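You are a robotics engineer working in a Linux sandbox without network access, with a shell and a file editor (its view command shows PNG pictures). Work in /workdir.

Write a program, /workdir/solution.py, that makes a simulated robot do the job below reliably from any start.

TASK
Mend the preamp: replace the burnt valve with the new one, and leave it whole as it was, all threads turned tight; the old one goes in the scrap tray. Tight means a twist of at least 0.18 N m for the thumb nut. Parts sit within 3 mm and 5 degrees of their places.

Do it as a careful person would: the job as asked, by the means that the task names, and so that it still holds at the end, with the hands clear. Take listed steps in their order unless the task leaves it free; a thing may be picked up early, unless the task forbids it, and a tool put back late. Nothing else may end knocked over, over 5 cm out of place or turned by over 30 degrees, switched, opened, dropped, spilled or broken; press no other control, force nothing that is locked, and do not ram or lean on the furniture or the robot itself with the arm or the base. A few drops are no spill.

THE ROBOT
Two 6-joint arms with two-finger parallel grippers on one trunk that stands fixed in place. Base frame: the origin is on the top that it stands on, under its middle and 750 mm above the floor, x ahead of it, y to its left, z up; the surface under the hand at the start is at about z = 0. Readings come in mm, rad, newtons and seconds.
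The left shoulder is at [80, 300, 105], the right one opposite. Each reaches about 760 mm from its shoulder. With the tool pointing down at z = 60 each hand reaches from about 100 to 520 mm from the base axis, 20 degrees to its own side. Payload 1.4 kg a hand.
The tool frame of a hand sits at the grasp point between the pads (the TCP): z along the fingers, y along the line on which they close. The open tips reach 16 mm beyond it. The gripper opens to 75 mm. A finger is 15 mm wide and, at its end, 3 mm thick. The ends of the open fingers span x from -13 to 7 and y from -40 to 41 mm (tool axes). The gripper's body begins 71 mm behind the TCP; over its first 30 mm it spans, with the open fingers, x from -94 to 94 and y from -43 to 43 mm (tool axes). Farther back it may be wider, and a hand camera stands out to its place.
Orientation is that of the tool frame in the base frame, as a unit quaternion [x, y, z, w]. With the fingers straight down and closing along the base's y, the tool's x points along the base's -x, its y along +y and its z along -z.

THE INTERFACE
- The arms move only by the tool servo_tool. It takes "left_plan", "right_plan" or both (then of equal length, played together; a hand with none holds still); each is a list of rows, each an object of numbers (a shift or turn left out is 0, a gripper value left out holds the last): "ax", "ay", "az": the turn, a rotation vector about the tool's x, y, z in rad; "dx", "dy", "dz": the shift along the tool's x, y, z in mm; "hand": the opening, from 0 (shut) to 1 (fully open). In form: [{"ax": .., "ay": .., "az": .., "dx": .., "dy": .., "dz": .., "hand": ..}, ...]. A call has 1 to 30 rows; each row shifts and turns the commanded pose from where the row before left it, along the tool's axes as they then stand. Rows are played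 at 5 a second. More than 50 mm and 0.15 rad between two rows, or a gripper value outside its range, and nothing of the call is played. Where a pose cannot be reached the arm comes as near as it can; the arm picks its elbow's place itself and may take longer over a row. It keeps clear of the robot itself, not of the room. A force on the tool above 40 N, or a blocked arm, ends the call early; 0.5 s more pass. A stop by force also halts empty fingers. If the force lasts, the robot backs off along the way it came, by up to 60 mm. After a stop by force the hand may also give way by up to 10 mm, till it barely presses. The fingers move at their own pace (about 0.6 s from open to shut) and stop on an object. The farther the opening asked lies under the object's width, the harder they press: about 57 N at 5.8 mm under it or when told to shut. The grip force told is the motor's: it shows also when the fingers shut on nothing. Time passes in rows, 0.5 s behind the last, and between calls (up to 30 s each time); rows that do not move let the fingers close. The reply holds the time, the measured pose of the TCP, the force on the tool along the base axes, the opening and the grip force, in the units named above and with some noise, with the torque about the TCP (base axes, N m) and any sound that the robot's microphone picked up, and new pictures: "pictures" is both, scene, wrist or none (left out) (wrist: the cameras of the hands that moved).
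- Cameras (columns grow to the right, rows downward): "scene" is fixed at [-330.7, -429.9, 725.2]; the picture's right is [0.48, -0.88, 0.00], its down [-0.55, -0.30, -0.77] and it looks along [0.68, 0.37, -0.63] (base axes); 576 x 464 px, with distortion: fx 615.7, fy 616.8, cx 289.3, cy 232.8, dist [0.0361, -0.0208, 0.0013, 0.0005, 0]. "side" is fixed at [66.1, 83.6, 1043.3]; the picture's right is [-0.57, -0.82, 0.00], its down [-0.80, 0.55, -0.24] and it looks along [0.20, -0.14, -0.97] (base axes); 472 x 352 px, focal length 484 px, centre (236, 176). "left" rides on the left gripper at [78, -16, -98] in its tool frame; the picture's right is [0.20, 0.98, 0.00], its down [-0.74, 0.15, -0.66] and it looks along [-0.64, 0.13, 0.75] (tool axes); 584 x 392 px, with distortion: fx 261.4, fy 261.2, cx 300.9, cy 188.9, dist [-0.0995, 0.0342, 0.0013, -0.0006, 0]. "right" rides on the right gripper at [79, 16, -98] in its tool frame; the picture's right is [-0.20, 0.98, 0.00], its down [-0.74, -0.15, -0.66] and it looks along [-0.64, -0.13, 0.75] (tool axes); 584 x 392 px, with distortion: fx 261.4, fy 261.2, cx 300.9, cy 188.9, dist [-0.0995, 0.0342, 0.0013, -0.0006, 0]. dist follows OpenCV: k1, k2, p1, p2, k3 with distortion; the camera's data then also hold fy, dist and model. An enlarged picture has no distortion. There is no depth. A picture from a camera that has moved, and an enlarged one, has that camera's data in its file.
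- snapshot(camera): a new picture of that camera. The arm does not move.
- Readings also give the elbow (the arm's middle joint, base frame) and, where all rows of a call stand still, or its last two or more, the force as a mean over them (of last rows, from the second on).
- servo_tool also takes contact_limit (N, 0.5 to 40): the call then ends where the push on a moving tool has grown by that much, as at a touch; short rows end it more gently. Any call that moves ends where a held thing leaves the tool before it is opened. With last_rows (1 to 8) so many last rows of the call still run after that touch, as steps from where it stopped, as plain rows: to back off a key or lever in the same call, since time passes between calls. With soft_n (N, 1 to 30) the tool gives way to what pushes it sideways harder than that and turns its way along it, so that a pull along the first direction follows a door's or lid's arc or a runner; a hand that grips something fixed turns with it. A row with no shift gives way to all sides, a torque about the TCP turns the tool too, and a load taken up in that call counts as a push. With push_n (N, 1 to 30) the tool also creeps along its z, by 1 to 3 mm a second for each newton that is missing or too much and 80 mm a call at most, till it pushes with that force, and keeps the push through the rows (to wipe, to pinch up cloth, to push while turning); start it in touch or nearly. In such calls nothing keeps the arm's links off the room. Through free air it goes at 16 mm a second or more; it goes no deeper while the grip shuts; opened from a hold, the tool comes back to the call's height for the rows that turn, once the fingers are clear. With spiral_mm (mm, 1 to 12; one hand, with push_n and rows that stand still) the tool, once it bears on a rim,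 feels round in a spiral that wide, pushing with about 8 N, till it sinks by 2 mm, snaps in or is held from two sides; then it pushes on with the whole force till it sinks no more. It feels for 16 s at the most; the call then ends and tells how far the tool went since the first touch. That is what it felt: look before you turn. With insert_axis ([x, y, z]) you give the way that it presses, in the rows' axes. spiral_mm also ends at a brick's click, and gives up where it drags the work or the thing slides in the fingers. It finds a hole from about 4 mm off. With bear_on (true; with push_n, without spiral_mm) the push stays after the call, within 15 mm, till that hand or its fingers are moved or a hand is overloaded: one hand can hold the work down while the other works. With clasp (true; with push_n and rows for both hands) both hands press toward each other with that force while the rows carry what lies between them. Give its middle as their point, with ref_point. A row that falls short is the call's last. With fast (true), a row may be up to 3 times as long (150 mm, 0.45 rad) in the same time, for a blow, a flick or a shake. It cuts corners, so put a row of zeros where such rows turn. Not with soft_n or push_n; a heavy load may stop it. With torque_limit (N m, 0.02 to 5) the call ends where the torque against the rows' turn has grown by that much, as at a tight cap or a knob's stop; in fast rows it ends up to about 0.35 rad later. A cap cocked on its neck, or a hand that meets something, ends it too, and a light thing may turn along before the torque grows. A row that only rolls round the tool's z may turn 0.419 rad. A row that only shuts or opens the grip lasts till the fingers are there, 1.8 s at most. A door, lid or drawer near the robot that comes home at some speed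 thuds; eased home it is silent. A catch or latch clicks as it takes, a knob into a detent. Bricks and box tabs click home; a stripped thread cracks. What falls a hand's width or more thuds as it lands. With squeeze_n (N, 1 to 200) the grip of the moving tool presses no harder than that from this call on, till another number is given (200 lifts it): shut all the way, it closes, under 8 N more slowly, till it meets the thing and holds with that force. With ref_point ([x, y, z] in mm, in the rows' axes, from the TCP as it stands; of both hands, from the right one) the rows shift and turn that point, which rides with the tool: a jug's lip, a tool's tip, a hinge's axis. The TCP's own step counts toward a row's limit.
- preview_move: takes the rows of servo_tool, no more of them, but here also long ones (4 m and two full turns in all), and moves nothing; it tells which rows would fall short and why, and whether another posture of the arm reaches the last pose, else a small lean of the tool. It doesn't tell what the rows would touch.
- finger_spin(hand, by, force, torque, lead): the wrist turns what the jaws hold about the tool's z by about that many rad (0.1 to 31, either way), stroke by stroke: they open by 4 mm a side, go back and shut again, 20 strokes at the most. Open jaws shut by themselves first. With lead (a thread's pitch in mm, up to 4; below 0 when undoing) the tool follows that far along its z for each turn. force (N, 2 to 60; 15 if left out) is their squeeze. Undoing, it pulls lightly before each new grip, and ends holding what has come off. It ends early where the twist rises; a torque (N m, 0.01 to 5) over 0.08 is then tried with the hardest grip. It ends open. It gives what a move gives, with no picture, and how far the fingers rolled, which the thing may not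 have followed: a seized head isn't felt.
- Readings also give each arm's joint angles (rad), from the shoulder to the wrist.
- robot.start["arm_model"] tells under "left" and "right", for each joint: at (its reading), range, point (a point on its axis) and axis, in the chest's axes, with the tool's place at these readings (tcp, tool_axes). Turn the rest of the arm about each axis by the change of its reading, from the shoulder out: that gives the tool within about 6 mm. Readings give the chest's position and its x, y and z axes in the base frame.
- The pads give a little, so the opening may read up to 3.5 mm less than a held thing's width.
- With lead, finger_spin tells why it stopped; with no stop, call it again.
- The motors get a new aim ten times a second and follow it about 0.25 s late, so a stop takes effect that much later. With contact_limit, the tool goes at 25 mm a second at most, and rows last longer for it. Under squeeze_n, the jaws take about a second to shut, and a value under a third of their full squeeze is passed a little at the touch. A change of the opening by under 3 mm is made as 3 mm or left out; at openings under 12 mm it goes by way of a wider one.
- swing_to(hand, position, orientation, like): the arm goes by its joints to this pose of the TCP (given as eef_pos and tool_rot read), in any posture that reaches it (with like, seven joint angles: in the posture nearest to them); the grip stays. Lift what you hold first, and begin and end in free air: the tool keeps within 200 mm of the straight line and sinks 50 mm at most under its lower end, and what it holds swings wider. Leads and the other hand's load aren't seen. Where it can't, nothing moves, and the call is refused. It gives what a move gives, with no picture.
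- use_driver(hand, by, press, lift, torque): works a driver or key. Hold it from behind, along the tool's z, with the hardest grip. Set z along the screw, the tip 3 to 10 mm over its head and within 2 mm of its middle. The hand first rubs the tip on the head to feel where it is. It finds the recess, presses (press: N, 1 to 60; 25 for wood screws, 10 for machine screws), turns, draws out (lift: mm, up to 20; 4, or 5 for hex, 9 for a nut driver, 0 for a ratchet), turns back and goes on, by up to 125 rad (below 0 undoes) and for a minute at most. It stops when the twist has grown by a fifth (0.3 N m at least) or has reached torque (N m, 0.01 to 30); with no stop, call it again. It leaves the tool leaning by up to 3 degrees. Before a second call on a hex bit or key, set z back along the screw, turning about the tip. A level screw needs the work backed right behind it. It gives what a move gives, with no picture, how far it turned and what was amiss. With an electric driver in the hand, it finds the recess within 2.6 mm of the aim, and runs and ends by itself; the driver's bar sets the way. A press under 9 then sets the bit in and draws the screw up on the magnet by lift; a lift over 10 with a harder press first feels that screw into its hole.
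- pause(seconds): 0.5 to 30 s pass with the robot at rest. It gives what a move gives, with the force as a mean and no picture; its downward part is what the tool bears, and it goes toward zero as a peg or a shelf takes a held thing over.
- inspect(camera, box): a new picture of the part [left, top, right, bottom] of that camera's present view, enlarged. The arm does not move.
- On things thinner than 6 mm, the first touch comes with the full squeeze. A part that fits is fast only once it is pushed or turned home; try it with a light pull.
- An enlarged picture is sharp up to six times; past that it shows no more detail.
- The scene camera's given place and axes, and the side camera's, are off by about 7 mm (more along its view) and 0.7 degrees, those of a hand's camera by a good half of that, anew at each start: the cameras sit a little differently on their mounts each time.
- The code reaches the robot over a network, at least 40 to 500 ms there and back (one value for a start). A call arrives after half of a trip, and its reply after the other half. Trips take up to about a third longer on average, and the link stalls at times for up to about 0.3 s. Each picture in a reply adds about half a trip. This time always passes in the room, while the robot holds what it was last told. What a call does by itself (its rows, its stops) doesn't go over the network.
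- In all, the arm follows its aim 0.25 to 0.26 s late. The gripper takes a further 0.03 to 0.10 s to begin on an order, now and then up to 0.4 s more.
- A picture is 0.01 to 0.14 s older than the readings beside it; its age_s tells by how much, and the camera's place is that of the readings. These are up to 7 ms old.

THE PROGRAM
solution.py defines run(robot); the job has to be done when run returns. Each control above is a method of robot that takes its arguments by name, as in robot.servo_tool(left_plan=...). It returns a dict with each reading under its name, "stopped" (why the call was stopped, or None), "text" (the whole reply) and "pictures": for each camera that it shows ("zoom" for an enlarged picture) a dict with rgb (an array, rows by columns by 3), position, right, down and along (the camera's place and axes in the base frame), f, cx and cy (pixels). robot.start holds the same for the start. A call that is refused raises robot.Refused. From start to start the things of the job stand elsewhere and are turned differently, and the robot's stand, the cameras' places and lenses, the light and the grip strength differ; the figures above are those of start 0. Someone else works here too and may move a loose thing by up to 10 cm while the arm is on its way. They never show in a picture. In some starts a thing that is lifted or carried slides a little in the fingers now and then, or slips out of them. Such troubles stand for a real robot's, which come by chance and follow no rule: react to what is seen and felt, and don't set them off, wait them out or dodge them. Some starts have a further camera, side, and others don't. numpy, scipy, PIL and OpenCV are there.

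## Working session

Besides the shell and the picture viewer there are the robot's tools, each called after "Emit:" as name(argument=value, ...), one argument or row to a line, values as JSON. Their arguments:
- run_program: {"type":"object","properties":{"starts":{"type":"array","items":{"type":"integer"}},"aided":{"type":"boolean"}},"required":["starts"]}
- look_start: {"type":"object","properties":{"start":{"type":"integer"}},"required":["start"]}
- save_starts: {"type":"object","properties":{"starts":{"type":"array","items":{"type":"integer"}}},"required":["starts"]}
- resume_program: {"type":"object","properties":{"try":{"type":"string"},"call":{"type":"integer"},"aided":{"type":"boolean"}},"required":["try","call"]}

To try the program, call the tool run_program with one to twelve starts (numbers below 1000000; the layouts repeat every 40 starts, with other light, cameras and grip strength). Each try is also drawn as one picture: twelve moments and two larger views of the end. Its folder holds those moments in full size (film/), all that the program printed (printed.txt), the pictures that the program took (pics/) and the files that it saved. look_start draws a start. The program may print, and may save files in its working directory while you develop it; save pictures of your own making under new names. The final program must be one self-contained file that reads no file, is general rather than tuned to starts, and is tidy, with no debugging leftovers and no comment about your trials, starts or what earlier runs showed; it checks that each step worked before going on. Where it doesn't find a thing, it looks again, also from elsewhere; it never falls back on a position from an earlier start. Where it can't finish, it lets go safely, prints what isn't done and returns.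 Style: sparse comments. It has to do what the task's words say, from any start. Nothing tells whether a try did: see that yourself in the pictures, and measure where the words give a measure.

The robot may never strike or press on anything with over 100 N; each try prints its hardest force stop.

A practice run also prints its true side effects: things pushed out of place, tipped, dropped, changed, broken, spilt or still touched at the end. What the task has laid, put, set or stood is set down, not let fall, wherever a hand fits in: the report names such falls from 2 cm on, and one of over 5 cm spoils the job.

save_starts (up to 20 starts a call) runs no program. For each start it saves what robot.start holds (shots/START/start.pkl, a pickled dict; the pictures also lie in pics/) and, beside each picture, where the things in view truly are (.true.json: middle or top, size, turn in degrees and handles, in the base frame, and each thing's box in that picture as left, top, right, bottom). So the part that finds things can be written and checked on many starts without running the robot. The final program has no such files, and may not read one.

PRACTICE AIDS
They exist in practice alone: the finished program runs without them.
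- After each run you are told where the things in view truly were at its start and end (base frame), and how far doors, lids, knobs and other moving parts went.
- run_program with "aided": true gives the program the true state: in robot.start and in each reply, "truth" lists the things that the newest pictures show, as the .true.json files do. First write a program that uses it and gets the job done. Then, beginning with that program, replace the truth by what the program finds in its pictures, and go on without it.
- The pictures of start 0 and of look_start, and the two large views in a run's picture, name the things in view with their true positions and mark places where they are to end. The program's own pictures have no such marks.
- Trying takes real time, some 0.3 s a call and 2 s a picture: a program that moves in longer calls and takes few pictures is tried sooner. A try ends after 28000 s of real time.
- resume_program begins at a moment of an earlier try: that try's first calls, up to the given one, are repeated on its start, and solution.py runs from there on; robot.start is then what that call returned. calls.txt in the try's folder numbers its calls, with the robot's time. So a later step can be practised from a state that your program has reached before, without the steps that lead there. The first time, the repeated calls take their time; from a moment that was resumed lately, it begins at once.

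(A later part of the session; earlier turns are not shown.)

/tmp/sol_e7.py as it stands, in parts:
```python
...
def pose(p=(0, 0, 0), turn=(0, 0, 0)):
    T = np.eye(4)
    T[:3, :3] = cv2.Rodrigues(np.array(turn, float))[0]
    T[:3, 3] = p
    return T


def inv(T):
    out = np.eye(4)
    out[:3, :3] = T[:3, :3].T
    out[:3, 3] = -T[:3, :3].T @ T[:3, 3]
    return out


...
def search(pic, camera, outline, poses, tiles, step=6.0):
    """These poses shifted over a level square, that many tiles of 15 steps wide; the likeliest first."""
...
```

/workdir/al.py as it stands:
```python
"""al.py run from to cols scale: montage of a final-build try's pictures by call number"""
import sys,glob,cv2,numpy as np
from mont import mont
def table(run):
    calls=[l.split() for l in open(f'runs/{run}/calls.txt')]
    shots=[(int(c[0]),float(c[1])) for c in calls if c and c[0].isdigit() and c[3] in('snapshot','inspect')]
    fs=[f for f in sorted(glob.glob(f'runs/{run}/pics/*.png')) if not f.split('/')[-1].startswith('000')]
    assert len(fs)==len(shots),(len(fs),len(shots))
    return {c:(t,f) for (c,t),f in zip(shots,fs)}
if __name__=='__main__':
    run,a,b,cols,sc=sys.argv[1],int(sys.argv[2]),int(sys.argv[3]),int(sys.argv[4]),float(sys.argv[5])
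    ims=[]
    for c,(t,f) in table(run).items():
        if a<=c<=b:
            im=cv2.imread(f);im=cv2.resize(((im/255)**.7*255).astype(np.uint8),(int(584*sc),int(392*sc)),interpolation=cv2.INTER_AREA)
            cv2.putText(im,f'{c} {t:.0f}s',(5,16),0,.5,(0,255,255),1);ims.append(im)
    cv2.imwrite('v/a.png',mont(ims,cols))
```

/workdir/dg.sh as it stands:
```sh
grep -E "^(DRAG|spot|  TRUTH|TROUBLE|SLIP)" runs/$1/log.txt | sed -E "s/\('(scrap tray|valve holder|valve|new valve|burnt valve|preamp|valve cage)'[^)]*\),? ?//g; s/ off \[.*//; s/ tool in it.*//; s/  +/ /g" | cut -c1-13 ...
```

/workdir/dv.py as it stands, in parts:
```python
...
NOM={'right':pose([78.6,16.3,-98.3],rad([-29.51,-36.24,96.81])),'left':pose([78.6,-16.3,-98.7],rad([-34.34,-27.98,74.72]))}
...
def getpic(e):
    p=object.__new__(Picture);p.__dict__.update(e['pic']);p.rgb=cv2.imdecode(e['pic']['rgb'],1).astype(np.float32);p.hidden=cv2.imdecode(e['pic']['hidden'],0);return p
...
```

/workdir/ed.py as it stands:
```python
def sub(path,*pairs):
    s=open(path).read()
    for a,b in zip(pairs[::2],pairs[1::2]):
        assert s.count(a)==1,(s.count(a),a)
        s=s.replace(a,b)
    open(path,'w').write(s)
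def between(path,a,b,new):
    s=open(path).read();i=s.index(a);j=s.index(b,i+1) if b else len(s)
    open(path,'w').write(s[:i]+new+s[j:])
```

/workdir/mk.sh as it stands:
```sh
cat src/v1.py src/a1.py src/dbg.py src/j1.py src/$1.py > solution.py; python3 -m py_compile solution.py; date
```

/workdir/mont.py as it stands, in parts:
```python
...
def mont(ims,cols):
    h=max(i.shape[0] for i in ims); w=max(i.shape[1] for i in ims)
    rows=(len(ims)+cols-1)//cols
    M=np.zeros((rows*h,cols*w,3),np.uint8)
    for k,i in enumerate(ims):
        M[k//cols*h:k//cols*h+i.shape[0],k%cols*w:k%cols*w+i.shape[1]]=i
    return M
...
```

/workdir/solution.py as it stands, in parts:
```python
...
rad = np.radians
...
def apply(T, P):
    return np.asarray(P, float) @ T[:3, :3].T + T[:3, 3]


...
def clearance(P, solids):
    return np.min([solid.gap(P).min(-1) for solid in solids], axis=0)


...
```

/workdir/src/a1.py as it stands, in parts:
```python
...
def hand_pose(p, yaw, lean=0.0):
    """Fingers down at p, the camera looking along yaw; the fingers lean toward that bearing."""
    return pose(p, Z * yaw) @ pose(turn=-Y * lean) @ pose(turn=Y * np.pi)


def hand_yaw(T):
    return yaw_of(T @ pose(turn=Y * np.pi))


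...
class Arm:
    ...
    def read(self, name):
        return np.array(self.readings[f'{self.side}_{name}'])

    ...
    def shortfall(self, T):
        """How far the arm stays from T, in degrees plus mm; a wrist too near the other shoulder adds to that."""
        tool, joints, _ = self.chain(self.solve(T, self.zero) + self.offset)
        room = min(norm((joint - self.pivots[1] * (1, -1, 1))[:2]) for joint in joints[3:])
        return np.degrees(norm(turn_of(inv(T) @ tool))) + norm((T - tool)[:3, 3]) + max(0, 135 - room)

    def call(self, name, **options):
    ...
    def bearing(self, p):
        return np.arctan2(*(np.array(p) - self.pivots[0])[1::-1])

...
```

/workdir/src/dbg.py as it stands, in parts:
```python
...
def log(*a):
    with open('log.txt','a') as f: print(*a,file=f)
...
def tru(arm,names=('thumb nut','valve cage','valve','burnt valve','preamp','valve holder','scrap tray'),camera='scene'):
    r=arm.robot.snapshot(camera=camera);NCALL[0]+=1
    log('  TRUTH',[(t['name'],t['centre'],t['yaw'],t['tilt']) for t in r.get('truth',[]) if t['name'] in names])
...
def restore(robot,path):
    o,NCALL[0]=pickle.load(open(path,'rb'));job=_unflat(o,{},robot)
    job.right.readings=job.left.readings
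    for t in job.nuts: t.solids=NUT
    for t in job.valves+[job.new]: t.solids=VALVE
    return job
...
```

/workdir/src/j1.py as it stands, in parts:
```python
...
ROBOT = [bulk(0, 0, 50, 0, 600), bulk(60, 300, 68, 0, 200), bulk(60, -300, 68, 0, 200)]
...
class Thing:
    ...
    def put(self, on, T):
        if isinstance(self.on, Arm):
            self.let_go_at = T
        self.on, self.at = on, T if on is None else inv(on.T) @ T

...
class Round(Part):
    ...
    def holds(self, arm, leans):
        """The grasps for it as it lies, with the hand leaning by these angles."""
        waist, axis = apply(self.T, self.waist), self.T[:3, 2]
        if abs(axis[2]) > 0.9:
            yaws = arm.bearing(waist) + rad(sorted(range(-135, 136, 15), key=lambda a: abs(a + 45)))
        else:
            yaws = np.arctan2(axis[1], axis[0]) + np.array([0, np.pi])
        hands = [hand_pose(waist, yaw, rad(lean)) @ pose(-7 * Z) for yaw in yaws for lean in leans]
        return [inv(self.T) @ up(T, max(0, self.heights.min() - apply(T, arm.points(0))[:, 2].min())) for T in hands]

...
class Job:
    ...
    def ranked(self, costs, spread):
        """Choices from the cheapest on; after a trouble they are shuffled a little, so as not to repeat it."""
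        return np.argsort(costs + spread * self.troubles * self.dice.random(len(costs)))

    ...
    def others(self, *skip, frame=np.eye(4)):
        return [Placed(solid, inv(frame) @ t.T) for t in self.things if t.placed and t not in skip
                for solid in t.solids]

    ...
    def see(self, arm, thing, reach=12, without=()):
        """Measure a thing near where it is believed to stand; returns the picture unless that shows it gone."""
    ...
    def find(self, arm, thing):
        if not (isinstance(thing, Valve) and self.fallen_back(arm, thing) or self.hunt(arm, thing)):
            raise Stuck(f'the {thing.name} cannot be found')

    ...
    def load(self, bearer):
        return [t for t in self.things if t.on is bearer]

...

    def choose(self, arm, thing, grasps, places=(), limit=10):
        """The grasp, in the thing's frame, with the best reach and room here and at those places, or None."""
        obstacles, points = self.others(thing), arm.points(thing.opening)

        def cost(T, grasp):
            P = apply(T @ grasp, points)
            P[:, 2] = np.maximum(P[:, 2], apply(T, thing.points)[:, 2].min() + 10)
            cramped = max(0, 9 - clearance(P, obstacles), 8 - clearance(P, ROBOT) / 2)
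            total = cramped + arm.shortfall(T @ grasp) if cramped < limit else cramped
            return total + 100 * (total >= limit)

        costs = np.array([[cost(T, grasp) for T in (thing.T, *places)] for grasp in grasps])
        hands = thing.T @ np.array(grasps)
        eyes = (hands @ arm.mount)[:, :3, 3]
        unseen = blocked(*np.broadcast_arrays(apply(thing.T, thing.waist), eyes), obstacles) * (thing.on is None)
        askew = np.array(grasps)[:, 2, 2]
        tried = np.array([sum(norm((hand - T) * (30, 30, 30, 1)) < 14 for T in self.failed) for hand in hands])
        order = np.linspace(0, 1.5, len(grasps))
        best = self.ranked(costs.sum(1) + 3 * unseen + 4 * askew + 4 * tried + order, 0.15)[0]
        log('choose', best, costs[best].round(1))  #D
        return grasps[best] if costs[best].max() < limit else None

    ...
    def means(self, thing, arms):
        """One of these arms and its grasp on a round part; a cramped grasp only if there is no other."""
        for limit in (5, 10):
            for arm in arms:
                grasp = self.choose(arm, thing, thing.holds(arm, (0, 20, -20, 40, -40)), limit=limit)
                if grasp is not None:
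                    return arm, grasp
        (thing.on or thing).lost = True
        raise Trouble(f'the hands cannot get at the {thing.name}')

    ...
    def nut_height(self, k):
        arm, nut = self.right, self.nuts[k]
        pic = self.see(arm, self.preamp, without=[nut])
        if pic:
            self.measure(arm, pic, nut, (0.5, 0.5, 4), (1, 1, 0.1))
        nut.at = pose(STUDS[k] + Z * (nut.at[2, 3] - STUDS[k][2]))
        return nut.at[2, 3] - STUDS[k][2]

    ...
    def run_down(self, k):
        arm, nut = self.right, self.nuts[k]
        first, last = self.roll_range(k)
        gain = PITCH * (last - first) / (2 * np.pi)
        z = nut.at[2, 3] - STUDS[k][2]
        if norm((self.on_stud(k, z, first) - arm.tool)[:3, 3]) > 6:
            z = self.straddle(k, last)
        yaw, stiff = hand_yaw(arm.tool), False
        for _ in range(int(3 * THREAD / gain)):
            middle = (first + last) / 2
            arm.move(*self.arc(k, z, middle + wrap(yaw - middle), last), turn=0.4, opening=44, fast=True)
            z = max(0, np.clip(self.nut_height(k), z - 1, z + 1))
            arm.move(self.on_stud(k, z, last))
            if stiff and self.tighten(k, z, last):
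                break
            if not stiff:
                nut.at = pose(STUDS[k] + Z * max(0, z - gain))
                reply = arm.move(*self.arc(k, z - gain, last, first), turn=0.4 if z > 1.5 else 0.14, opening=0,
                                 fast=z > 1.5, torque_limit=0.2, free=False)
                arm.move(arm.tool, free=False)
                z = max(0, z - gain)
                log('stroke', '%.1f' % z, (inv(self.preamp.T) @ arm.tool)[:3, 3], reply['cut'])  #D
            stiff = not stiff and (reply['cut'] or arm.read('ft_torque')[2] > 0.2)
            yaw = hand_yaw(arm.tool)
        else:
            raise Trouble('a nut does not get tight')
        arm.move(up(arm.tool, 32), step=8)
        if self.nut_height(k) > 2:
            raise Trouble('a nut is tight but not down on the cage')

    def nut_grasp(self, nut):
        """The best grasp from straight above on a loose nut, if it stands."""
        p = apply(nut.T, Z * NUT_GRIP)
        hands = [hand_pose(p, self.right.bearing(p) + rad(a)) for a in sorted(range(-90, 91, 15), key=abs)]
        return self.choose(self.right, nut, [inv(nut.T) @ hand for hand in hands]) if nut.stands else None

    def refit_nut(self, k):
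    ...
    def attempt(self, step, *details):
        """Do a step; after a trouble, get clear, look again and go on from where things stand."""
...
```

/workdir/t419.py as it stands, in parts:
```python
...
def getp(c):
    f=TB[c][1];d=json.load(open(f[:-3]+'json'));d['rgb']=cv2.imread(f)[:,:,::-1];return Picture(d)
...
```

View /workdir/v/a.png

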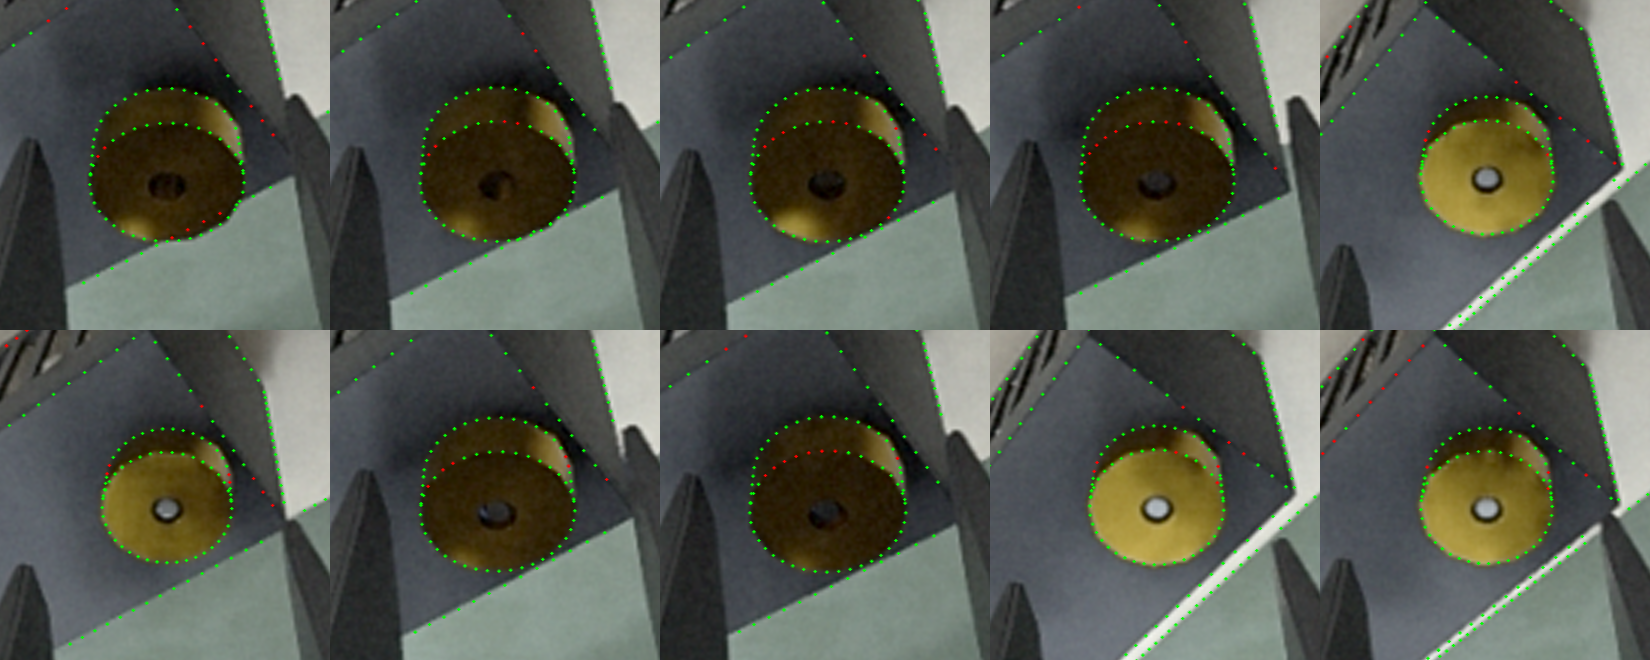

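```bash
cd /workdir && cat > src/e17.py <<'EOF'
@guarded
def run(robot):
    job=restore(robot,'/workdir/runs/040_start419/ck_caged.pkl')
    arm=job.right
    arm.call('pause',seconds=0.5);arm.aim=arm.q;job.left.aim=job.left.q
    job.see(arm,job.preamp,30)
    tru(arm,camera='right')
    for k in (0,1):
        job.nuts[k].put(None,pose((110,-110,0)) if k==0 else pose((135,-100,0)))
    job.nuts[0].put(None,pose((104,-108,0)))
    job.nuts[1].let_go_at=None
    job.find(arm,job.nuts[1])
    job.see(arm,job.nuts[0],30)
    tru(arm,camera='right')
    for k in (1,):
        job.attempt(job.fetch,job.right,job.nuts[k],lambda:job.nut_grasp(job.nuts[k]))
    tru(job.right)
    print('done')
EOF
sh mk.sh e17
```

```text
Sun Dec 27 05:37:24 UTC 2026
```

Emit:
resume_program(
  try="037_start419",
  call=304,
  aided=true,
)

```text
start 419: the program ran to its end; ended at 892 s after 100 calls; force stops 0; side effects: cage nut is still touched; picture: runs/041_start419/film.png
truly, at the start (base frame, mm): preamp middle [233.0, -145.0, 64.0], turned -100.0 degrees; valve cage middle [239.0, -105.0, 75.0], turned -100.0 degrees; valve middle [244.0, -80.0, 73.0], turned -100.0 degrees; valve middle [310.0, 188.0, 42.0], turned -93.0 degrees; thumb nut middle [250.0, -45.0, 121.0], turned -100.0 degrees; thumb nut middle [229.0, -166.0, 121.0], turned -100.0 degrees; burnt valve middle [235.0, -131.0, 73.0], turned -100.0 degrees; green plug middle [452.0, 309.0, 7.0], turned -90.0 degrees; red lead middle [334.0, 329.0, 4.0]; green plug middle [452.0, 349.0, 7.0], turned -90.0 degrees; blue lead middle [334.0, 389.0, 4.0]; valve holder middle [310.0, 188.0, 10.0], turned -93.0 degrees; red plug middle [242.0, 309.0, 7.0], turned -90.0 degrees; scrap tray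 middle [261.0, -364.0, 15.0], turned -89.0 degrees; green lead middle [545.0, 329.0, 4.0]; red plug middle [242.0, 349.0, 7.0], turned -90.0 degrees
truly, at the end (base frame, mm): preamp middle [233.0, -145.0, 64.0], turned -100.0 degrees; valve cage middle [239.0, -105.0, 75.0], turned -100.0 degrees; valve middle [244.0, -80.0, 73.0], turned -100.0 degrees; valve middle [235.0, -131.0, 73.0], turned -100.0 degrees; thumb nut middle [79.0, 120.0, 36.0], turned -67.0 degrees; thumb nut middle [94.0, -109.0, 8.0], turned -161.0 degrees; burnt valve middle [264.0, -364.0, 19.0], turned 76.0 degrees; red plug middle [242.0, 349.0, 7.0], turned -90.0 degrees; blue plug middle [242.0, 369.0, 7.0], turned -90.0 degrees; red plug middle [242.0, 309.0, 7.0], turned -90.0 degrees; red lead middle [334.0, 329.0, 4.0]; blue plug middle [242.0, 409.0, 7.0], turned -90.0 degrees; blue lead middle [334.0, 389.0, 4.0]; yellow plug middle [242.0, 429.0, 7.0], turned -90.0 degrees; yellow lead middle [334.0, 449.0, 4.0]; yellow plug middle [242.0, 469.0, 7.0], turned -90.0 degrees
done
```

```bash
cd /workdir && grep -v -E '^(  File|    |Traceback|<run_path>|$)' runs/041_start419/log.txt | sed -E "s/\['stops so far: [0-9]+'\]//; s/ rt [0-9]+//; s/ off \[.*//; s/  +/ /g" | cut -c1-190 | head -120
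```

```text
 254 secon=0.5 t 660.4 [ 250.4 -102.6 147. ] F [-0.6 -0.2 -0.6] T [-0.02 0. 0.05] w 74.8 0.0 lag [-0.2 -0.4 0.5 -0.7 0.5 0.7] 
see preamp right 0 0.98 170 [ 241.63 -139.97 0. ] -99.89 tool in it [-38.13 1.08 146.92]
 TRUTH [('preamp', [233.0, -145.0, 64.0], -100.0, 0), ('valve cage', [239.0, -105.0, 75.0], -100.0, 0), ('valve', [244.0, -80.0, 73.0], -100.0, 0), ('valve', [235.0, -131.0, 73.0], -100.0, 0
vantage [ 215. -140. 165.] 85.87301097822699 0.6074570196544372
travel right [ 215. -140. 165.] height 156 gap 18
 257 right=4 t 664.6 [ 213.5 -137.5 167.2] F [-0.5 0.9 -0.4] T [ 0.02 -0.02 -0.01] w 74.8 0.1 lag [-0.5 -0.6 1.2 0.1 0.3 -0.6] 
miss 3.6
see preamp right 1 0.85 231 [ 241.3 -141.15 -0. ] -99.73 tool in it [ 1.83 -28.69 167.41]
identify thumb nut 2 0.80 82 [ 145.49 -113.04 12.47] tilt 180 next 0.79/59
see thumb nut right 3 0.55 36 [ 104. -108. 0.] 0.00 tool in it [108.72 -30.1 167.41]
 TRUTH [('preamp', [233.0, -145.0, 64.0], -100.0, 0), ('valve cage', [239.0, -105.0, 75.0], -100.0, 0), ('valve', [244.0, -80.0, 73.0], -100.0, 0), ('valve', [235.0, -131.0, 73.0], -100.0, 0
choose 16 [4.2]
travel right [ 143.12 -112.64 59.47] height 189 gap 15
 262 right=21 t 685.8 [ 143.4 -109.6 60.9] F [-1.2 1. 0.6] T [-0.02 0.06 -0.04] w 43.7 0.1 lag [ 0. 0.2 1.2 -0.5 0.3 0.1] 
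miss 3.3
see thumb nut right 4 0.94 61 [ 143. -107.99 18.5 ] 180.00 tool in it [ -0.41 -1.64 -42.37]
 264 right=1 t 687.2 [ 140.7 -108.4 55.7] F [ 0.9 -1.1 1.1] T [-0.01 0.03 0.03] w 43.7 0.1 lag [ 0.3 0.6 0.7 -0.6 0.2 0.5] 
miss 0.8
 265 right=5 t 689.0 [ 140.4 -108. 20.4] F [0. 0.5 0.1] T [-0.02 -0.02 0.02] w 43.7 0.2 lag [ 0.2 0.6 0.5 -0.3 0.1 0.5] 
miss 0.8
see thumb nut right 5 0.84 46 [ 142.39 -107.68 17.25] 180.00 tool in it [ 2.04 -0.35 -3.13]
 267 right=12 t 693.5 [ 139.9 -107.3 20.8] F [-0.8 -0.7 -0.3] T [-0.02 0.02 0.01] w 43.7 0.0 lag [ 0.1 0.2 0.1 -0.2 0.2 0.4] 
settle 1.1
 268 right=1 squee=200 t 694.7 [ 140.2 -107.4 20.8] F [ 0.4 -0.6 1.6] T [-0.01 0.02 0. ] w 25.4 57.6 lag [ 0.1 0.2 0.1 -0.2 0.1 0.4] 
in hand thumb nut 6 10 1.00 30 [ 2.49 -0.04 -3.77] axis [19.59 0.03]
 270 right=7 t 697.3 [ 140.4 -105.7 51.8] F [ 0.4 0.5 -1.4] T [ 0.01 -0.01 0. ] w 25.4 57.9 lag [ 0.1 -0.7 -0.3 0.4 0.2 0.3] 
miss 2.0
spot thumb nut [180. 105.] -16.521222857947652 gap 30.469927732296206
travel right [190.28 101.48 52.52] height 212 gap 0
 271 right=22 t 706.1 [189.1 100.9 53.1] F [0.3 0.7 0.1] T [-0.01 0.01 -0.05] w 25.1 57.9 lag [ 0.1 1.1 0. 0. 0.1 -0.3] 
miss 1.4
in hand thumb nut 7 10 1.00 36 [ 2.61 -0.09 -3.88] axis [18.79 -0.25]
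 273 right=4 t 708.1 [190.7 101.1 30.5] F [-0.8 -0.1 0.2] T [-0.04 0.03 -0.03] w 25.1 58.4 lag [-0.2 0.5 0.8 -0.6 -0.6 0.5] 
miss 0.7
 274 right=6 t 710.1 [188.5 103.8 28.7] F [0.8 0.1 3. ] T [ 0.01 -0.03 0.02] w 25.1 58.0 lag [-0.1 1.3 1.5 -2.1 1.2 0.3] 
 275 right=1 t 711.0 [188.2 103.3 29. ] F [-0.5 0.7 0. ] T [ 0.02 -0.01 0.01] w 25.1 58.1 lag [-0.1 0.6 0.6 -0.6 0.4 0.5] 
 276 right=1 squee=200 t 712.2 [188.1 103.2 28.2] F [-0.8 -0.5 0.7] T [ 0.01 -0.01 0. ] w 44.3 0.0 lag [-0.1 0.5 0.6 -0.6 0.4 0.5] 
 277 right=5 t 713.9 [190.8 104.3 60.9] F [ 0.3 0. -0.6] T [-0.01 -0.03 0. ] w 44.3 0.1 lag [ 0.1 -1.8 0.8 -0.7 0.4 0.3] 
miss 3.0
see thumb nut right 8 0.57 34 [186.2 104.42 24.87] -177.49 tool in it [ 29.01 6.02 -21.02]
vantage [215. 20. 165.] 44.134082648006924 0.5820101812821654
travel right [215. 20. 165.] height 113 gap 22
 279 right=13 t 719.8 [214.8 20.9 163.7] F [1.4 1.1 0.9] T [ 0.05 0.01 -0.05] w 44.3 0.0 lag [ 0.2 -1.1 1. 0.2 0.5 -0.3] 
miss 1.6
see preamp right 9 0.86 121 [ 242.76 -135.51 -0. ] -100.54 tool in it [-153.11 -54.03 164.42]
identify thumb nut 10 0.88 90 [170.23 111.77 15.41] tilt 180 next 0.83/62
 TRUTH [('preamp', [233.0, -145.0, 64.0], -100.0, 0), ('valve cage', [239.0, -105.0, 75.0], -100.0, 0), ('valve', [244.0, -80.0, 73.0], -100.0, 0), ('valve', [235.0, -131.0, 73.0], -100.0, 0
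choose 29 [0.]
travel right [174.58 110.6 62.41] height 113 gap 27
 283 right=15 t 732.8 [174.3 110.5 63.5] F [-1.6 -1.6 0.1] T [ 0.03 -0.02 0.03] w 44.3 0.0 lag [-0.3 0.6 0.7 -0.6 -0.3 0.5] 
miss 1.1
see thumb nut right 11 1.00 54 [170.31 111.89 23.89] -179.99 tool in it [ -3.97 -1.35 -39.59]
 285 right=1 t 734.3 [175.8 111.4 62.3] F [-0.8 -0.2 0.4] T [-0.03 0.05 0. ] w 44.3 0.0 lag [-0.2 0.6 0.9 -0.5 0.1 0.3] 
miss 1.9
 286 right=5 t 736.1 [174. 111.5 24.9] F [-1.8 -1.7 0.4] T [-0.01 0.01 -0.03] w 44.3 0.1 lag [-0. 0.8 0.8 -0.6 0.5 -0.2] 
miss 2.5
see thumb nut right 12 1.00 54 [169.58 111.86 22.36] -179.99 tool in it [-4.4 -0.32 -2.51]
 288 right=12 t 739.7 [174.2 112.1 22.6] F [ 0.3 -0.1 -0.4] T [0. 0. 0.02] w 44.3 0.1 lag [-0. 0.1 0.3 0. 0.1 0.1] 
settle 2.1
 289 right=12 t 742.9 [174.2 110.9 22.8] F [ 0.6 -0.3 0.6] T [ 0.07 -0.18 -0.02] w 44.3 0.0 lag [ 0.1 0.1 0.2 -0.2 0.2 0.4] 
settle 1.7
 290 right=12 t 746.1 [174.3 111.2 23.6] F [-1. -1.7 1.3] T [ 0.02 -0.09 0. ] w 44.3 0.0 lag [ 0.1 0.2 0.2 -0.2 0.2 0.2] 
settle 2.6
 291 right=12 t 749.2 [173.5 111.2 22.6] F [ 0.4 -0.3 1.6] T [ 0.04 -0.26 -0.07] w 44.3 0.0 lag [-0.1 0.1 0.3 -0.3 -0. -0. ] 
settle 1.7
 292 right=1 squee=200 t 750.9 [173.7 112. 22.9] F [0.4 1.7 1.9] T [-0.01 -0.11 0.06] w 25.4 58.5 lag [-0.1 0.1 0. 0.2 0.1 -0. ] 
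in hand thumb nut 13 10 1.00 32 [-4.27 -1.59 -0.81] axis [-36.79 0.11]
 294 right=6 t 753.2 [173. 110.5 43.2] F [ 0.1 0. -1.8] T [ 0.02 -0.03 0. ] w 25.4 58.1 lag [-0.1 -1.6 -1.3 1.1 -0. 0.1] 
miss 9.8
spot thumb nut [195. 105.] -18.45192786510185 gap 26.24472683580501
travel right [185.4 107.7 49.4] height 46 gap 23
 295 right=14 t 759.9 [183.9 108.2 42.5] F [0.1 1.3 0.1] T [-0.01 0.01 0.02] w 25.4 58.1 lag [ 0.2 -1.6 0.8 -0.3 0.7 0.2] 
miss 7.1
in hand thumb nut 14 10 0.97 31 [-4.28 -1.73 -0.89] axis [-37.01 0.33]
 297 right=3 t 761.7 [184.6 106.4 25.6] F [ 0.7 2.4 -0.9] T [-0.02 0. -0.03] w 25.4 58.2 lag [ 0.1 -0.9 0.8 -0.8 0.7 -0.5] 
miss 2.2
 298 right=6 t 763.6 [185.2 106.4 22.9] F [-1.4 2. 5.9] T [ 0. -0.06 -0.01] w 25.4 57.7 lag [-0.3 0.9 2. -2.8 -0.9 -0.3] 
 299 right=1 t 764.5 [185.3 105.3 23.5] F [-0.6 -1.3 2.3] T [ 0.02 -0.03 -0.01] w 25.4 57.8 lag [-0.3 0.7 0.5 -0.6 -0.5 -0.2] 
 300 right=1 squee=200 t 765.9 [185.3 105.4 24. ] F [-0.1 -1.6 0.7] T [ 0. -0.03 -0.05] w 44.3 0.0 lag [-0.3 0.7 0.6 -0.7 -0.5 -0.3] 
 301 right=5 t 767.7 [186.1 105.1 57.5] F [-0.8 -2.1 -1.6] T [ 0.02 -0.06 0.01] w 44.3 0.0 lag [-0.2 -1.3 -0. -0.3 -0.5 0.1] 
miss 2.7
see thumb nut right 15 0.78 49 [184.37 102.09 18.77] -130.56 tool in it [-38.08 -6.94 -4.06]
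vantage [180. 60. 165.] 71.54594940098521 0.5675856579258882
travel right [180. 60. 165.] height 111 gap 15
 303 right=16 t 774.2 [178.9 59.4 162.8] F [-0.4 1.6 0.8] T [0.02 0.03 0.01] w 44.3 0.0 lag [-0.5 -0.7 0.1 0.5 -0.7 -0.8] 
miss 2.5
see preamp right 16 0.98 53 [ 247.67 -132.86 -0. ] -99.66 tool in it [-184.29 -91.94 152.16]
identify thumb nut 17 0.88 84 [211.53 103.7 10.78] tilt 90 next 0.49/44
 TRUTH [('preamp', [233.0, -145.0, 64.0], -100.0, 0), ('valve cage', [239.0, -105.0, 75.0], -100.0, 0), ('valve', [244.0, -80.0, 73.0], -100.0, 0), ('valve', [235.0, -131.0, 73.0], -100.0, 0
choose 4 [0.]
travel right [215.85 102.43 60.78] height 106 gap 28
 307 right=18 t 787.5 [214.4 101.2 63.1] F [-0.2 0.1 0.6] T [-0.02 -0.01 0.02] w 44.3 0.1 lag [-0.5 0.7 1.2 -0.7 -1. 0.4] 
miss 3.0
see thumb nut right 18 0.55 36 [201.94 106.53 10.78] -16.45 tool in it [-52.31 -1.6 13.48]
TROUBLE Trouble('the thumb nut is not where it was')
 309 right=1 t 789.8 [214.6 101.4 61.2] F [0.5 1. 0. ] T [0. 0.01 0. ] w 44.3 0.0 lag [-0.2 -1.2 1. -0.7 -0.1 0.4] 
 310 right=1 squee=200 t 790.9 [214.9 101.7 62. ] F [ 1.5 1.5 -0.5] T [-0.05 0. 0.02] w 62.4 0.1 lag [-0.2 -0.8 0.6 -0.2 -0.1 0.4] 
 311 right=12 t 794.2 [213.6 99.5 150. ] F [1.1 1.6 0.5] T [ 0.02 -0.04 -0.01] w 62.4 0.0 lag [-0.3 -1.1 0. -0.1 -0.6 0.5] 
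 TRUTH [('preamp', [233.0, -145.0, 64.0], -100.0, 0), ('valve cage', [239.0, -105.0, 75.0], -100.0, 0), ('valve', [244.0, -80.0, 73.0], -100.0, 0), ('valve', [235.0, -131.0, 73.0], -100.0, 0
vantage [180. 60. 165.] 71.54594940098521 0.6094813361952816
travel right [180. 60. 165.] height 158 gap 46
 313 right=18 t 800.0 [180. 60.7 171.6] F [0.2 1.3 0.9] T [-0.02 0.04 0.02] w 62.4 0.0 lag [ 0.3 0. 1.2 -0.5 0.4 -1.1] 
miss 6.6
see preamp right 19 1.00 55 [ 250.72 -131.22 -0. ] -99.15 tool in it [-179.65 -98.11 168.29]
identify thumb nut 20 0.80 76 [215.61 105.09 9.05] tilt 90 next 0.46/41
choose 8 [0.]
travel right [219.92 103.82 59.05] height 114 gap 14
 316 right=18 t 812.9 [221. 101.2 64.6] F [-0.2 -0.8 -1. ] T [-0.04 0.01 -0.01] w 44.3 0.0 lag [-0. 1.5 -0.5 -0. 0.3 -0.7] 
miss 6.3
see thumb nut right 21 0.94 60 [204.86 98.97 -1.48] -15.50 tool in it [-66.06 6.44 14.96]
 318 right=1 t 814.3 [219.1 96.4 52.1] F [1. 1.3 0.8] T [-0.03 0.02 0.02] w 44.3 0.1 lag [-0.3 1.6 -0.2 0.7 0.6 -1. ] 
miss 3.8
 319 right=7 t 816.5 [219.8 97.9 8.5] F [-0.6 -0.4 -0.8] T [-0.01 0. 0. ] w 44.3 0.0 lag [-0.3 1.1 0.8 -0.2 0.5 -0.3] 
miss 5.4
see thumb nut right 22 0.82 51 [197.42 98.29 -3.55] -17.59 tool in it [-12. 6.38 21.47]
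 321 right=12 t 821.1 [212. 94.9 1.5] F [-0.5 -0.8 0. ] T [ 0.04 -0.03 -0.03] w 44.3 0.0 lag [ 0.1 -0.2 0.2 0.1 0.1 -0.3] 
settle 1.3
 322 right=12 t 824.3 [212.3 94.9 3.3] F [ 0.7 -0.6 -0.5] T [ 0.02 -0.01 -0.01] w 44.3 0.1 lag [ 0.1 -0.1 0.6 -0.3 0. -0. ] 
settle 2.1
 323 right=12 t 827.4 [211.1 95. 1.3] F [-1.4 -0.7 -0.6] T [-0.02 -0.01 -0.04] w 44.3 0.0 lag [-0.1 -0.2 0.1 0.1 0.1 -0.2] 
```

```bash
cd /workdir && cat > t419c.py <<'EOF'
from t419 import *
L1=load('041_start419')
def show(n,pic):
    T=pic.stated@inv(NOM['right']);print(n,'tcp',T[:3,3],'z',T[:3,2],'yaw %.0f'%np.degrees(hand_yaw(T)))
ims=[]
for c in (306,309,316,319,329,339,349,359,366,369,372):
    pic=getp(c);show(c,pic)
    if c in(306,309,369):ims.append(cv2.resize(((pic.rgb[:,:,::-1]/255)**.7*255).astype(np.uint8),None,fx=1,fy=1))
for i in (4,5,6):
    pic=getpic(L1[i]);show(f'041:{i}',pic);ims.append(cv2.resize(((pic.rgb[:,:,::-1]/255)**.7*255).astype(np.uint8),(584,392)))
    print('   q',np.degrees(L1[i]['q']),'off',np.degrees(L1[i]['offset']))
cv2.imwrite('v/a.png',mont(ims,3))
EOF
python3 t419c.py
```

```text
306 tcp [ 142.12 -122.81   56.83] z [ 0.34 -0.01 -0.94] yaw 7
309 tcp [ 143.22 -120.23   31.37] z [ 0.35 -0.01 -0.94] yaw 7
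316 tcp [ 139.4  -118.8    54.48] z [ 0.33 -0.01 -0.94] yaw 8
319 tcp [ 143.33 -122.63   29.77] z [ 0.36 -0.02 -0.93] yaw 8
329 tcp [ 143.06 -121.98   30.16] z [ 0.35 -0.02 -0.94] yaw 8
339 tcp [ 143.57 -122.52   29.64] z [ 0.36 -0.03 -0.93] yaw 8
349 tcp [ 143.36 -122.44   30.2 ] z [ 0.35 -0.02 -0.94] yaw 8
359 tcp [ 142.63 -120.27   30.8 ] z [ 0.34 -0.02 -0.94] yaw 8
366 tcp [ 141.92 -119.07   52.33] z [ 0.33 -0.02 -0.94] yaw 7
369 tcp [ 138.82 -122.37   18.67] z [ 0.33 -0.02 -0.94] yaw 7
372 tcp [ 139.41 -120.53   19.82] z [ 0.33 -0.01 -0.94] yaw 8
041:4 tcp [ 143.38 -122.05   59.46] z [ 0.34 -0.1  -0.94] yaw -8
   q [ 70.59 -14.73 131.09  62.4  110.81  79.18] off [ 0.   -0.06 -0.11 -2.37 -1.04  0.43]
041:5 tcp [ 140.79 -120.29   19.6 ] z [ 0.34 -0.1  -0.94] yaw -8
   q [ 71.51 -11.12 138.03  52.43 110.81  79.98] off [ 0.   -0.06 -0.11 -2.37 -1.04  0.43]
041:6 tcp [ 140.67 -119.3    20.34] z [ 0.34 -0.1  -0.94] yaw -8
   q [ 71.51 -11.12 137.91  52.43 110.7   79.81] off [ 0.   -0.06 -0.11 -2.37 -1.04  0.43]
```

View /workdir/v/a.png

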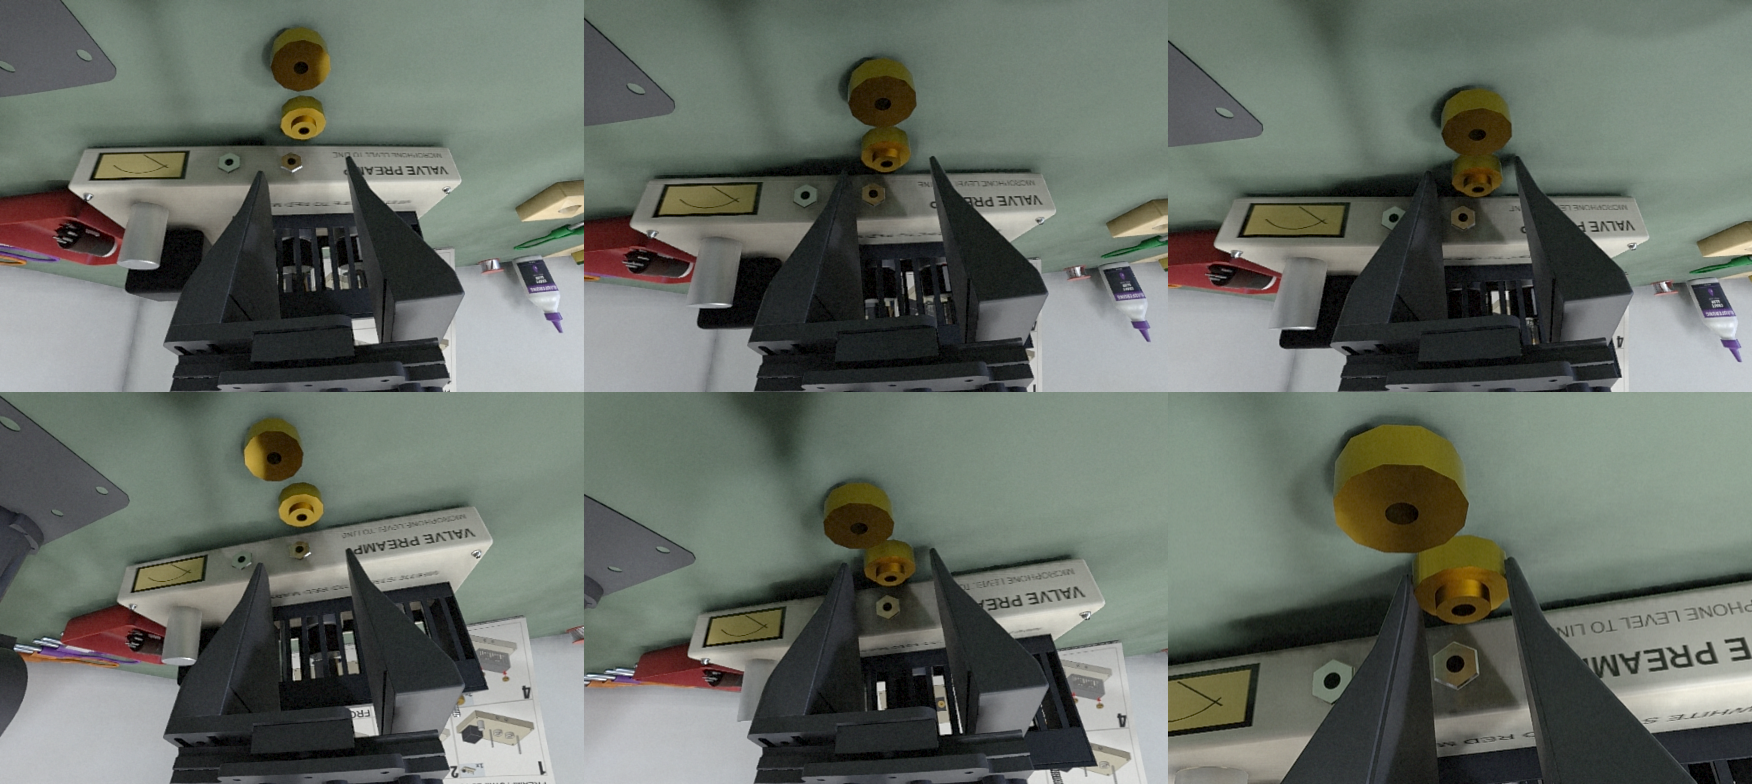

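```bash
cd /workdir && python3 - <<'EOF'
import glob,re,numpy as np
np.set_printoptions(precision=1,suppress=True,linewidth=200)
C=[];H=[]
for f in sorted(glob.glob('runs/0[234]*/log.txt')):
    L=open(f).read().split('\n')
    for i,l in enumerate(L):
        if l.startswith('cage ends'):
            m=re.search(r'\[([^]]*)\]',L[i-1]);C.append(np.array(m.group(1).split(),float))
        if l.startswith('tighten'):
            for l2 in L[i:i+12]:
                if l2.startswith('measure thumb'):
                    H.append(float(re.search(r'\[([^]]*)\]',l2).group(1).split()[2])-114);break
C=np.array(C);print(len(C),C.min(0),C.max(0),C.std(0));print(np.sort(H))
EOF
cat t_rec.py
```

```text
41 [-40.1  -0.5  35.6] [-37.6   2.1  37. ] [0.6 0.5 0.3]
[-2.2 -2.1 -2.1 -2.  -1.8 -1.7 -1.6 -1.6 -1.6 -1.4 -1.2 -1.2 -1.2 -1.2 -1.1 -1.1 -1.1 -1.1 -1.  -1.  -1.  -0.9 -0.9 -0.9 -0.9 -0.8 -0.8 -0.8 -0.8 -0.8 -0.8 -0.7 -0.7 -0.7 -0.7 -0.7 -0.6 -0.6 -0.6
 -0.6 -0.6 -0.6 -0.6 -0.6 -0.5 -0.5 -0.5 -0.5 -0.5 -0.5 -0.4 -0.3 -0.3 -0.3 -0.2 -0.2 -0.1 -0.1 -0.1 -0.1 -0.  -0.  -0.  -0.   0.   0.   0.   0.   0.1  0.1  0.1  0.2  0.3  0.3  0.5  0.6  0.7  0.8
  0.9]
from fake import *
import fake,collections
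G=fake.__dict__;G['log']=lambda *a:(LOG.append(a) if a[0] in('TROUBLE','holder') else None);G['tru']=lambda *a,**k:0;G['note']=lambda *a:0;G['print']=lambda *a:0
LOG=[]
def settle(thing):
    T=thing.T;tilt=np.degrees(np.arccos(np.clip(T[2,2],-1,1)));yaw=np.arctan2(T[1,2],T[0,2])
    r=(0 if tilt<28 else 37 if tilt<66 else 90 if tilt<112 else 180) if isinstance(thing,Nut) else 94
    w=apply(T,thing.waist);thing.put(None,pose((w[0],w[1],0))@thing.grounded(pose(turn=Z*yaw)@pose(turn=Y*rad(r))@pose(-thing.waist)));return r
_rel=Job.release;SEQ=[]
def rel(self,arm,thing,on,opening):
    _rel(self,arm,thing,on,opening)
    if on is None and isinstance(thing,Round): SEQ.append(arm.side[0]+str(settle(thing)))
    else: SEQ.append(arm.side[0]+'H')
Job.release=rel;Job.hunt=lambda s,a,t:(setattr(t,'lost',False),True)[1];Job.see=lambda s,a,*x,**k:a.lens;Job.in_hand=lambda *a:0
kind=sys.argv[1];C=collections.Counter()
for seed in range(int(sys.argv[2]),int(sys.argv[3])):
    rng=np.random.default_rng(seed);CMD.clear();job=Job(Fake(seed%40));job.survey();job.withdraw(job.left);job.busy=job.right;SEQ.clear();LOG.clear()
    if kind=='nut':
        th=job.nuts[0];job.nuts[1].put(None,pose((120,-105,0))) if seed%2 else 0
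    else:
        th=job.new if kind=='new' else job.valves[0];job.nuts[0].put(None,pose((120,-105,0)));job.nuts[1].put(None,pose((135,-150,0)));job.cage.put(None,pose((180,45,0),Z*rad(11)))
        if kind=='new': job.valves[0].put(None,pose(job.tray.T[:3,3]+Z*17,Y*1.6))
    ok=job.borne(th);R=th.rests(5)
    while True:
        box={'nut':((60,-240),(340,60)),'new':((120,-220),(400,260)),'old':((120,-450),(400,-50))}[kind]
        tilt=rng.choice([0,37,90,180,180]) if kind=='nut' else 94
        T=pose((*rng.uniform(*box),rng.choice([0,0,0,36]) if os.environ.get('NEAR') else rng.choice([0,36])))@th.grounded(pose(turn=Z*rng.uniform(0,6.3))@pose(turn=Y*rad(tilt))@pose(-th.waist))
        P=apply(T,th.points);o=job.others(th)
        if os.environ.get('NEAR') and clearance(P+Z*2,o)>18: continue
        if clearance(P,o+ROBOT)>-0.5 and (P[:,2].min()<1 or PREAMP[0].gap(apply(inv(job.preamp.T)@T,th.waist)*(1,1,0)+Z*20)<-12): break
    th.put(None,T)
    try:
        if kind=='nut': job.attempt(job.fetch,job.right,th,lambda:job.nut_grasp(th))
        elif kind=='new': job.attempt(job.fetch,job.left,th,job.keyed_grasp)
        else: job.attempt(job.scrap_old)
        res='ok'
    except Stuck as e: res='STUCK '+str(e)
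    C[res[:5],len(SEQ)]+=1
    if res!='ok' or len(SEQ)>4 or any(l[0]=='TROUBLE' for l in LOG):
        w=apply(T,th.waist);sys.stdout.write(f"{seed} {w.round()} in pre {apply(inv(job.preamp.T),w).round()} tilt {tilt} dir {np.degrees(np.arctan2(T[1,2],T[0,2])):.0f} {SEQ} {res} {set(l[1][9:-2] for l in LOG if l[0]=='TROUBLE')}\n")
sys.stdout.write(str(sorted(C.items()))+'\n')
```

```bash
cd /workdir && cp src/j1.py src/j1_037.py && cp src/a1.py src/a1_037.py && sh mk.sh e7 && cp solution.py /tmp/sol_old.py && cat > edit22.py <<'EOF'
from ed import *
J='src/j1.py'
sub(J,"if self.nut_height(k) > 2:","if self.nut_height(k) > 3.5:")
sub(J,'''        """The grasps for it as it lies, with the hand leaning by these angles."""''',
 '''        """The grasps for it as it lies, with the hand leaning by these angles, on its middle or a little short."""''',
 "        hands = [hand_pose(waist, yaw, rad(lean)) @ pose(-7 * Z) for yaw in yaws for lean in leans]\n",
 "        hands = [hand_pose(waist, yaw, rad(lean)) @ pose((x, 0, -7)) for x in (0, 5) for yaw in yaws for lean in leans]\n")
between(J,"    def choose(self","        hands = thing.T @ np.array(grasps)",'''    def choose(self, arm, thing, grasps, places=(), choosy=False):
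        """The grasp, in the thing's frame, with the best reach and room here and at those places, or None.

        When choosy, one that is cramped or has just failed will not do.
        """
        obstacles, points, limit = self.others(thing), arm.points(thing.opening), 5 if choosy else 10

        def cost(T, grasp):
            P = apply(T @ grasp, points)
            P[:, 2] = np.maximum(P[:, 2], apply(T, thing.points)[:, 2].min() + 10)
            cramped = max(0, 9 - clearance(P, obstacles), 8 - clearance(P, ROBOT) / 2)
            return cramped + arm.shortfall(T @ grasp) if cramped < limit else cramped

        costs = np.array([[cost(T, grasp) for T in (thing.T, *places)] for grasp in grasps])
''')
sub(J,'''        order = np.linspace(0, 1.5, len(grasps))
        best = self.ranked(costs.sum(1) + 3 * unseen + 4 * askew + 4 * tried + order, 0.15)[0]
''','''        order, unfit = np.linspace(0, 1.5, len(grasps)), costs.max(1) + limit * tried * choosy >= limit
        best = self.ranked(costs.sum(1) + 100 * unfit + 3 * unseen + 4 * askew + 4 * tried + order, 0.15)[0]
''',"        return grasps[best] if costs[best].max() < limit else None","        return None if unfit[best] else grasps[best]",
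"        for limit in (5, 10):\n            for arm in arms:","        for choosy in (True, False):\n            for arm in arms:",
"(0, 20, -20, 40, -40)), limit=limit)","(0, 20, -20, 40, -40)), choosy=choosy)",
'''        hands = [hand_pose(p, self.right.bearing(p) + rad(a)) for a in sorted(range(-90, 91, 15), key=abs)]
        return self.choose(self.right, nut, [inv(nut.T) @ hand for hand in hands]) if nut.stands else None
''','''        yaws = self.right.bearing(p) + rad(sorted(range(-90, 91, 15), key=abs))
        grasps = [inv(nut.T) @ hand_pose(p, yaw) for yaw in yaws]
        return self.choose(self.right, nut, grasps, choosy=bool(self.failed)) if nut.stands else None
''')
EOF
python3 edit22.py && sh mk.sh e7 && cp solution.py /tmp/sol_new.py && (SOL=/tmp/sol_old.py NEAR=1 timeout 560 python3 -u t_rec.py nut 0 40 > /tmp/old.txt 2>&1 & SOL=/tmp/sol_new.py NEAR=1 timeout 560 python3 -u t_rec.py nut 0 40 > /tmp/new.txt 2>&1; wait); cut -c1-170 /tmp/old.txt; echo; cut -c1-170 /tmp/new.txt
```

```text
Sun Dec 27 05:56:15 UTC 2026
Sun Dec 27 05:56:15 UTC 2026
8 [ 232. -163.   48.] in pre [  8. -43.  48.] tilt 37 dir 162 [] STUCK the hands cannot get at the thumb nut {'the hands cannot get at the thumb nut'}
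10 [ 130. -125.   13.] in pre [-97. -98.  13.] tilt 90 dir -126 [] STUCK the hands cannot get at the thumb nut {'the hands cannot get at the thumb nut'}
11 [ 137. -199.   13.] in pre [ 82. -95.  13.] tilt 90 dir -76 [] STUCK the hands cannot get at the thumb nut {'the hands cannot get at the thumb nut'}
15 [125. -80.  12.] in pre [ -22. -181.   12.] tilt 37 dir -19 [] STUCK the hands cannot get at the thumb nut {'the hands cannot get at the thumb nut'}
16 [ 217. -109.   13.] in pre [-20. -92.  13.] tilt 90 dir -125 [] STUCK the hands cannot get at the thumb nut {'the hands cannot get at the thumb nut'}
17 [ 124. -215.    5.] in pre [ 77. -95.   5.] tilt 180 dir 90 [] STUCK the hands cannot get at the thumb nut {'the hands cannot get at the thumb nut'}
19 [ 319. -158.   13.] in pre [-2. 87. 13.] tilt 90 dir 22 [] STUCK the hands cannot get at the thumb nut {'the hands cannot get at the thumb nut'}
25 [ 173. -184.   12.] in pre [ 43. -95.  12.] tilt 37 dir -100 [] STUCK the hands cannot get at the thumb nut {'the hands cannot get at the thumb nut'}
30 [ 180. -212.   10.] in pre [ 95. -91.  10.] tilt 0 dir 0 [] STUCK the hands cannot get at the thumb nut {'the hands cannot get at the thumb nut'}
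34 [ 134. -205.    5.] in pre [ 88. -92.   5.] tilt 180 dir 80 [] STUCK the hands cannot get at the thumb nut {'the hands cannot get at the thumb nut'}
38 [130. -24.  12.] in pre [-120.  -94.   12.] tilt 37 dir -131 [] STUCK the hands cannot get at the thumb nut {'the hands cannot get at the thumb nut'}
[(('STUCK', 0), 11), (('ok', 0), 5), (('ok', 1), 7), (('ok', 2), 9), (('ok', 3), 5), (('ok', 4), 3)]

8 [ 232. -163.   48.] in pre [  8. -43.  48.] tilt 37 dir 162 [] STUCK there is no room for the right hand {'there is no room for the right hand'}
10 [ 130. -125.   13.] in pre [-97. -98.  13.] tilt 90 dir -126 [] STUCK the hands cannot get at the thumb nut {'the hands cannot get at the thumb nut'}
11 [ 137. -199.   13.] in pre [ 82. -95.  13.] tilt 90 dir -76 [] STUCK the hands cannot get at the thumb nut {'the hands cannot get at the thumb nut'}
15 [125. -80.  12.] in pre [ -22. -181.   12.] tilt 37 dir -19 [] STUCK the hands cannot get at the thumb nut {'the hands cannot get at the thumb nut'}
16 [ 217. -109.   13.] in pre [-20. -92.  13.] tilt 90 dir -125 [] STUCK the hands cannot get at the thumb nut {'the hands cannot get at the thumb nut'}
17 [ 124. -215.    5.] in pre [ 77. -95.   5.] tilt 180 dir 90 [] STUCK the hands cannot get at the thumb nut {'the hands cannot get at the thumb nut'}
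19 [ 319. -158.   13.] in pre [-2. 87. 13.] tilt 90 dir 22 [] STUCK the hands cannot get at the thumb nut {'the hands cannot get at the thumb nut'}
25 [ 173. -184.   12.] in pre [ 43. -95.  12.] tilt 37 dir -100 [] STUCK the hands cannot get at the thumb nut {'the hands cannot get at the thumb nut'}
30 [ 180. -212.   10.] in pre [ 95. -91.  10.] tilt 0 dir 0 [] STUCK the hands cannot get at the thumb nut {'the hands cannot get at the thumb nut'}
34 [ 134. -205.    5.] in pre [ 88. -92.   5.] tilt 180 dir 80 [] STUCK the hands cannot get at the thumb nut {'the hands cannot get at the thumb nut'}
38 [130. -24.  12.] in pre [-120.  -94.   12.] tilt 37 dir -131 [] STUCK the hands cannot get at the thumb nut {'the hands cannot get at the thumb nut'}
[(('STUCK', 0), 11), (('ok', 0), 5), (('ok', 1), 7), (('ok', 2), 10), (('ok', 3), 3), (('ok', 4), 4)]
```

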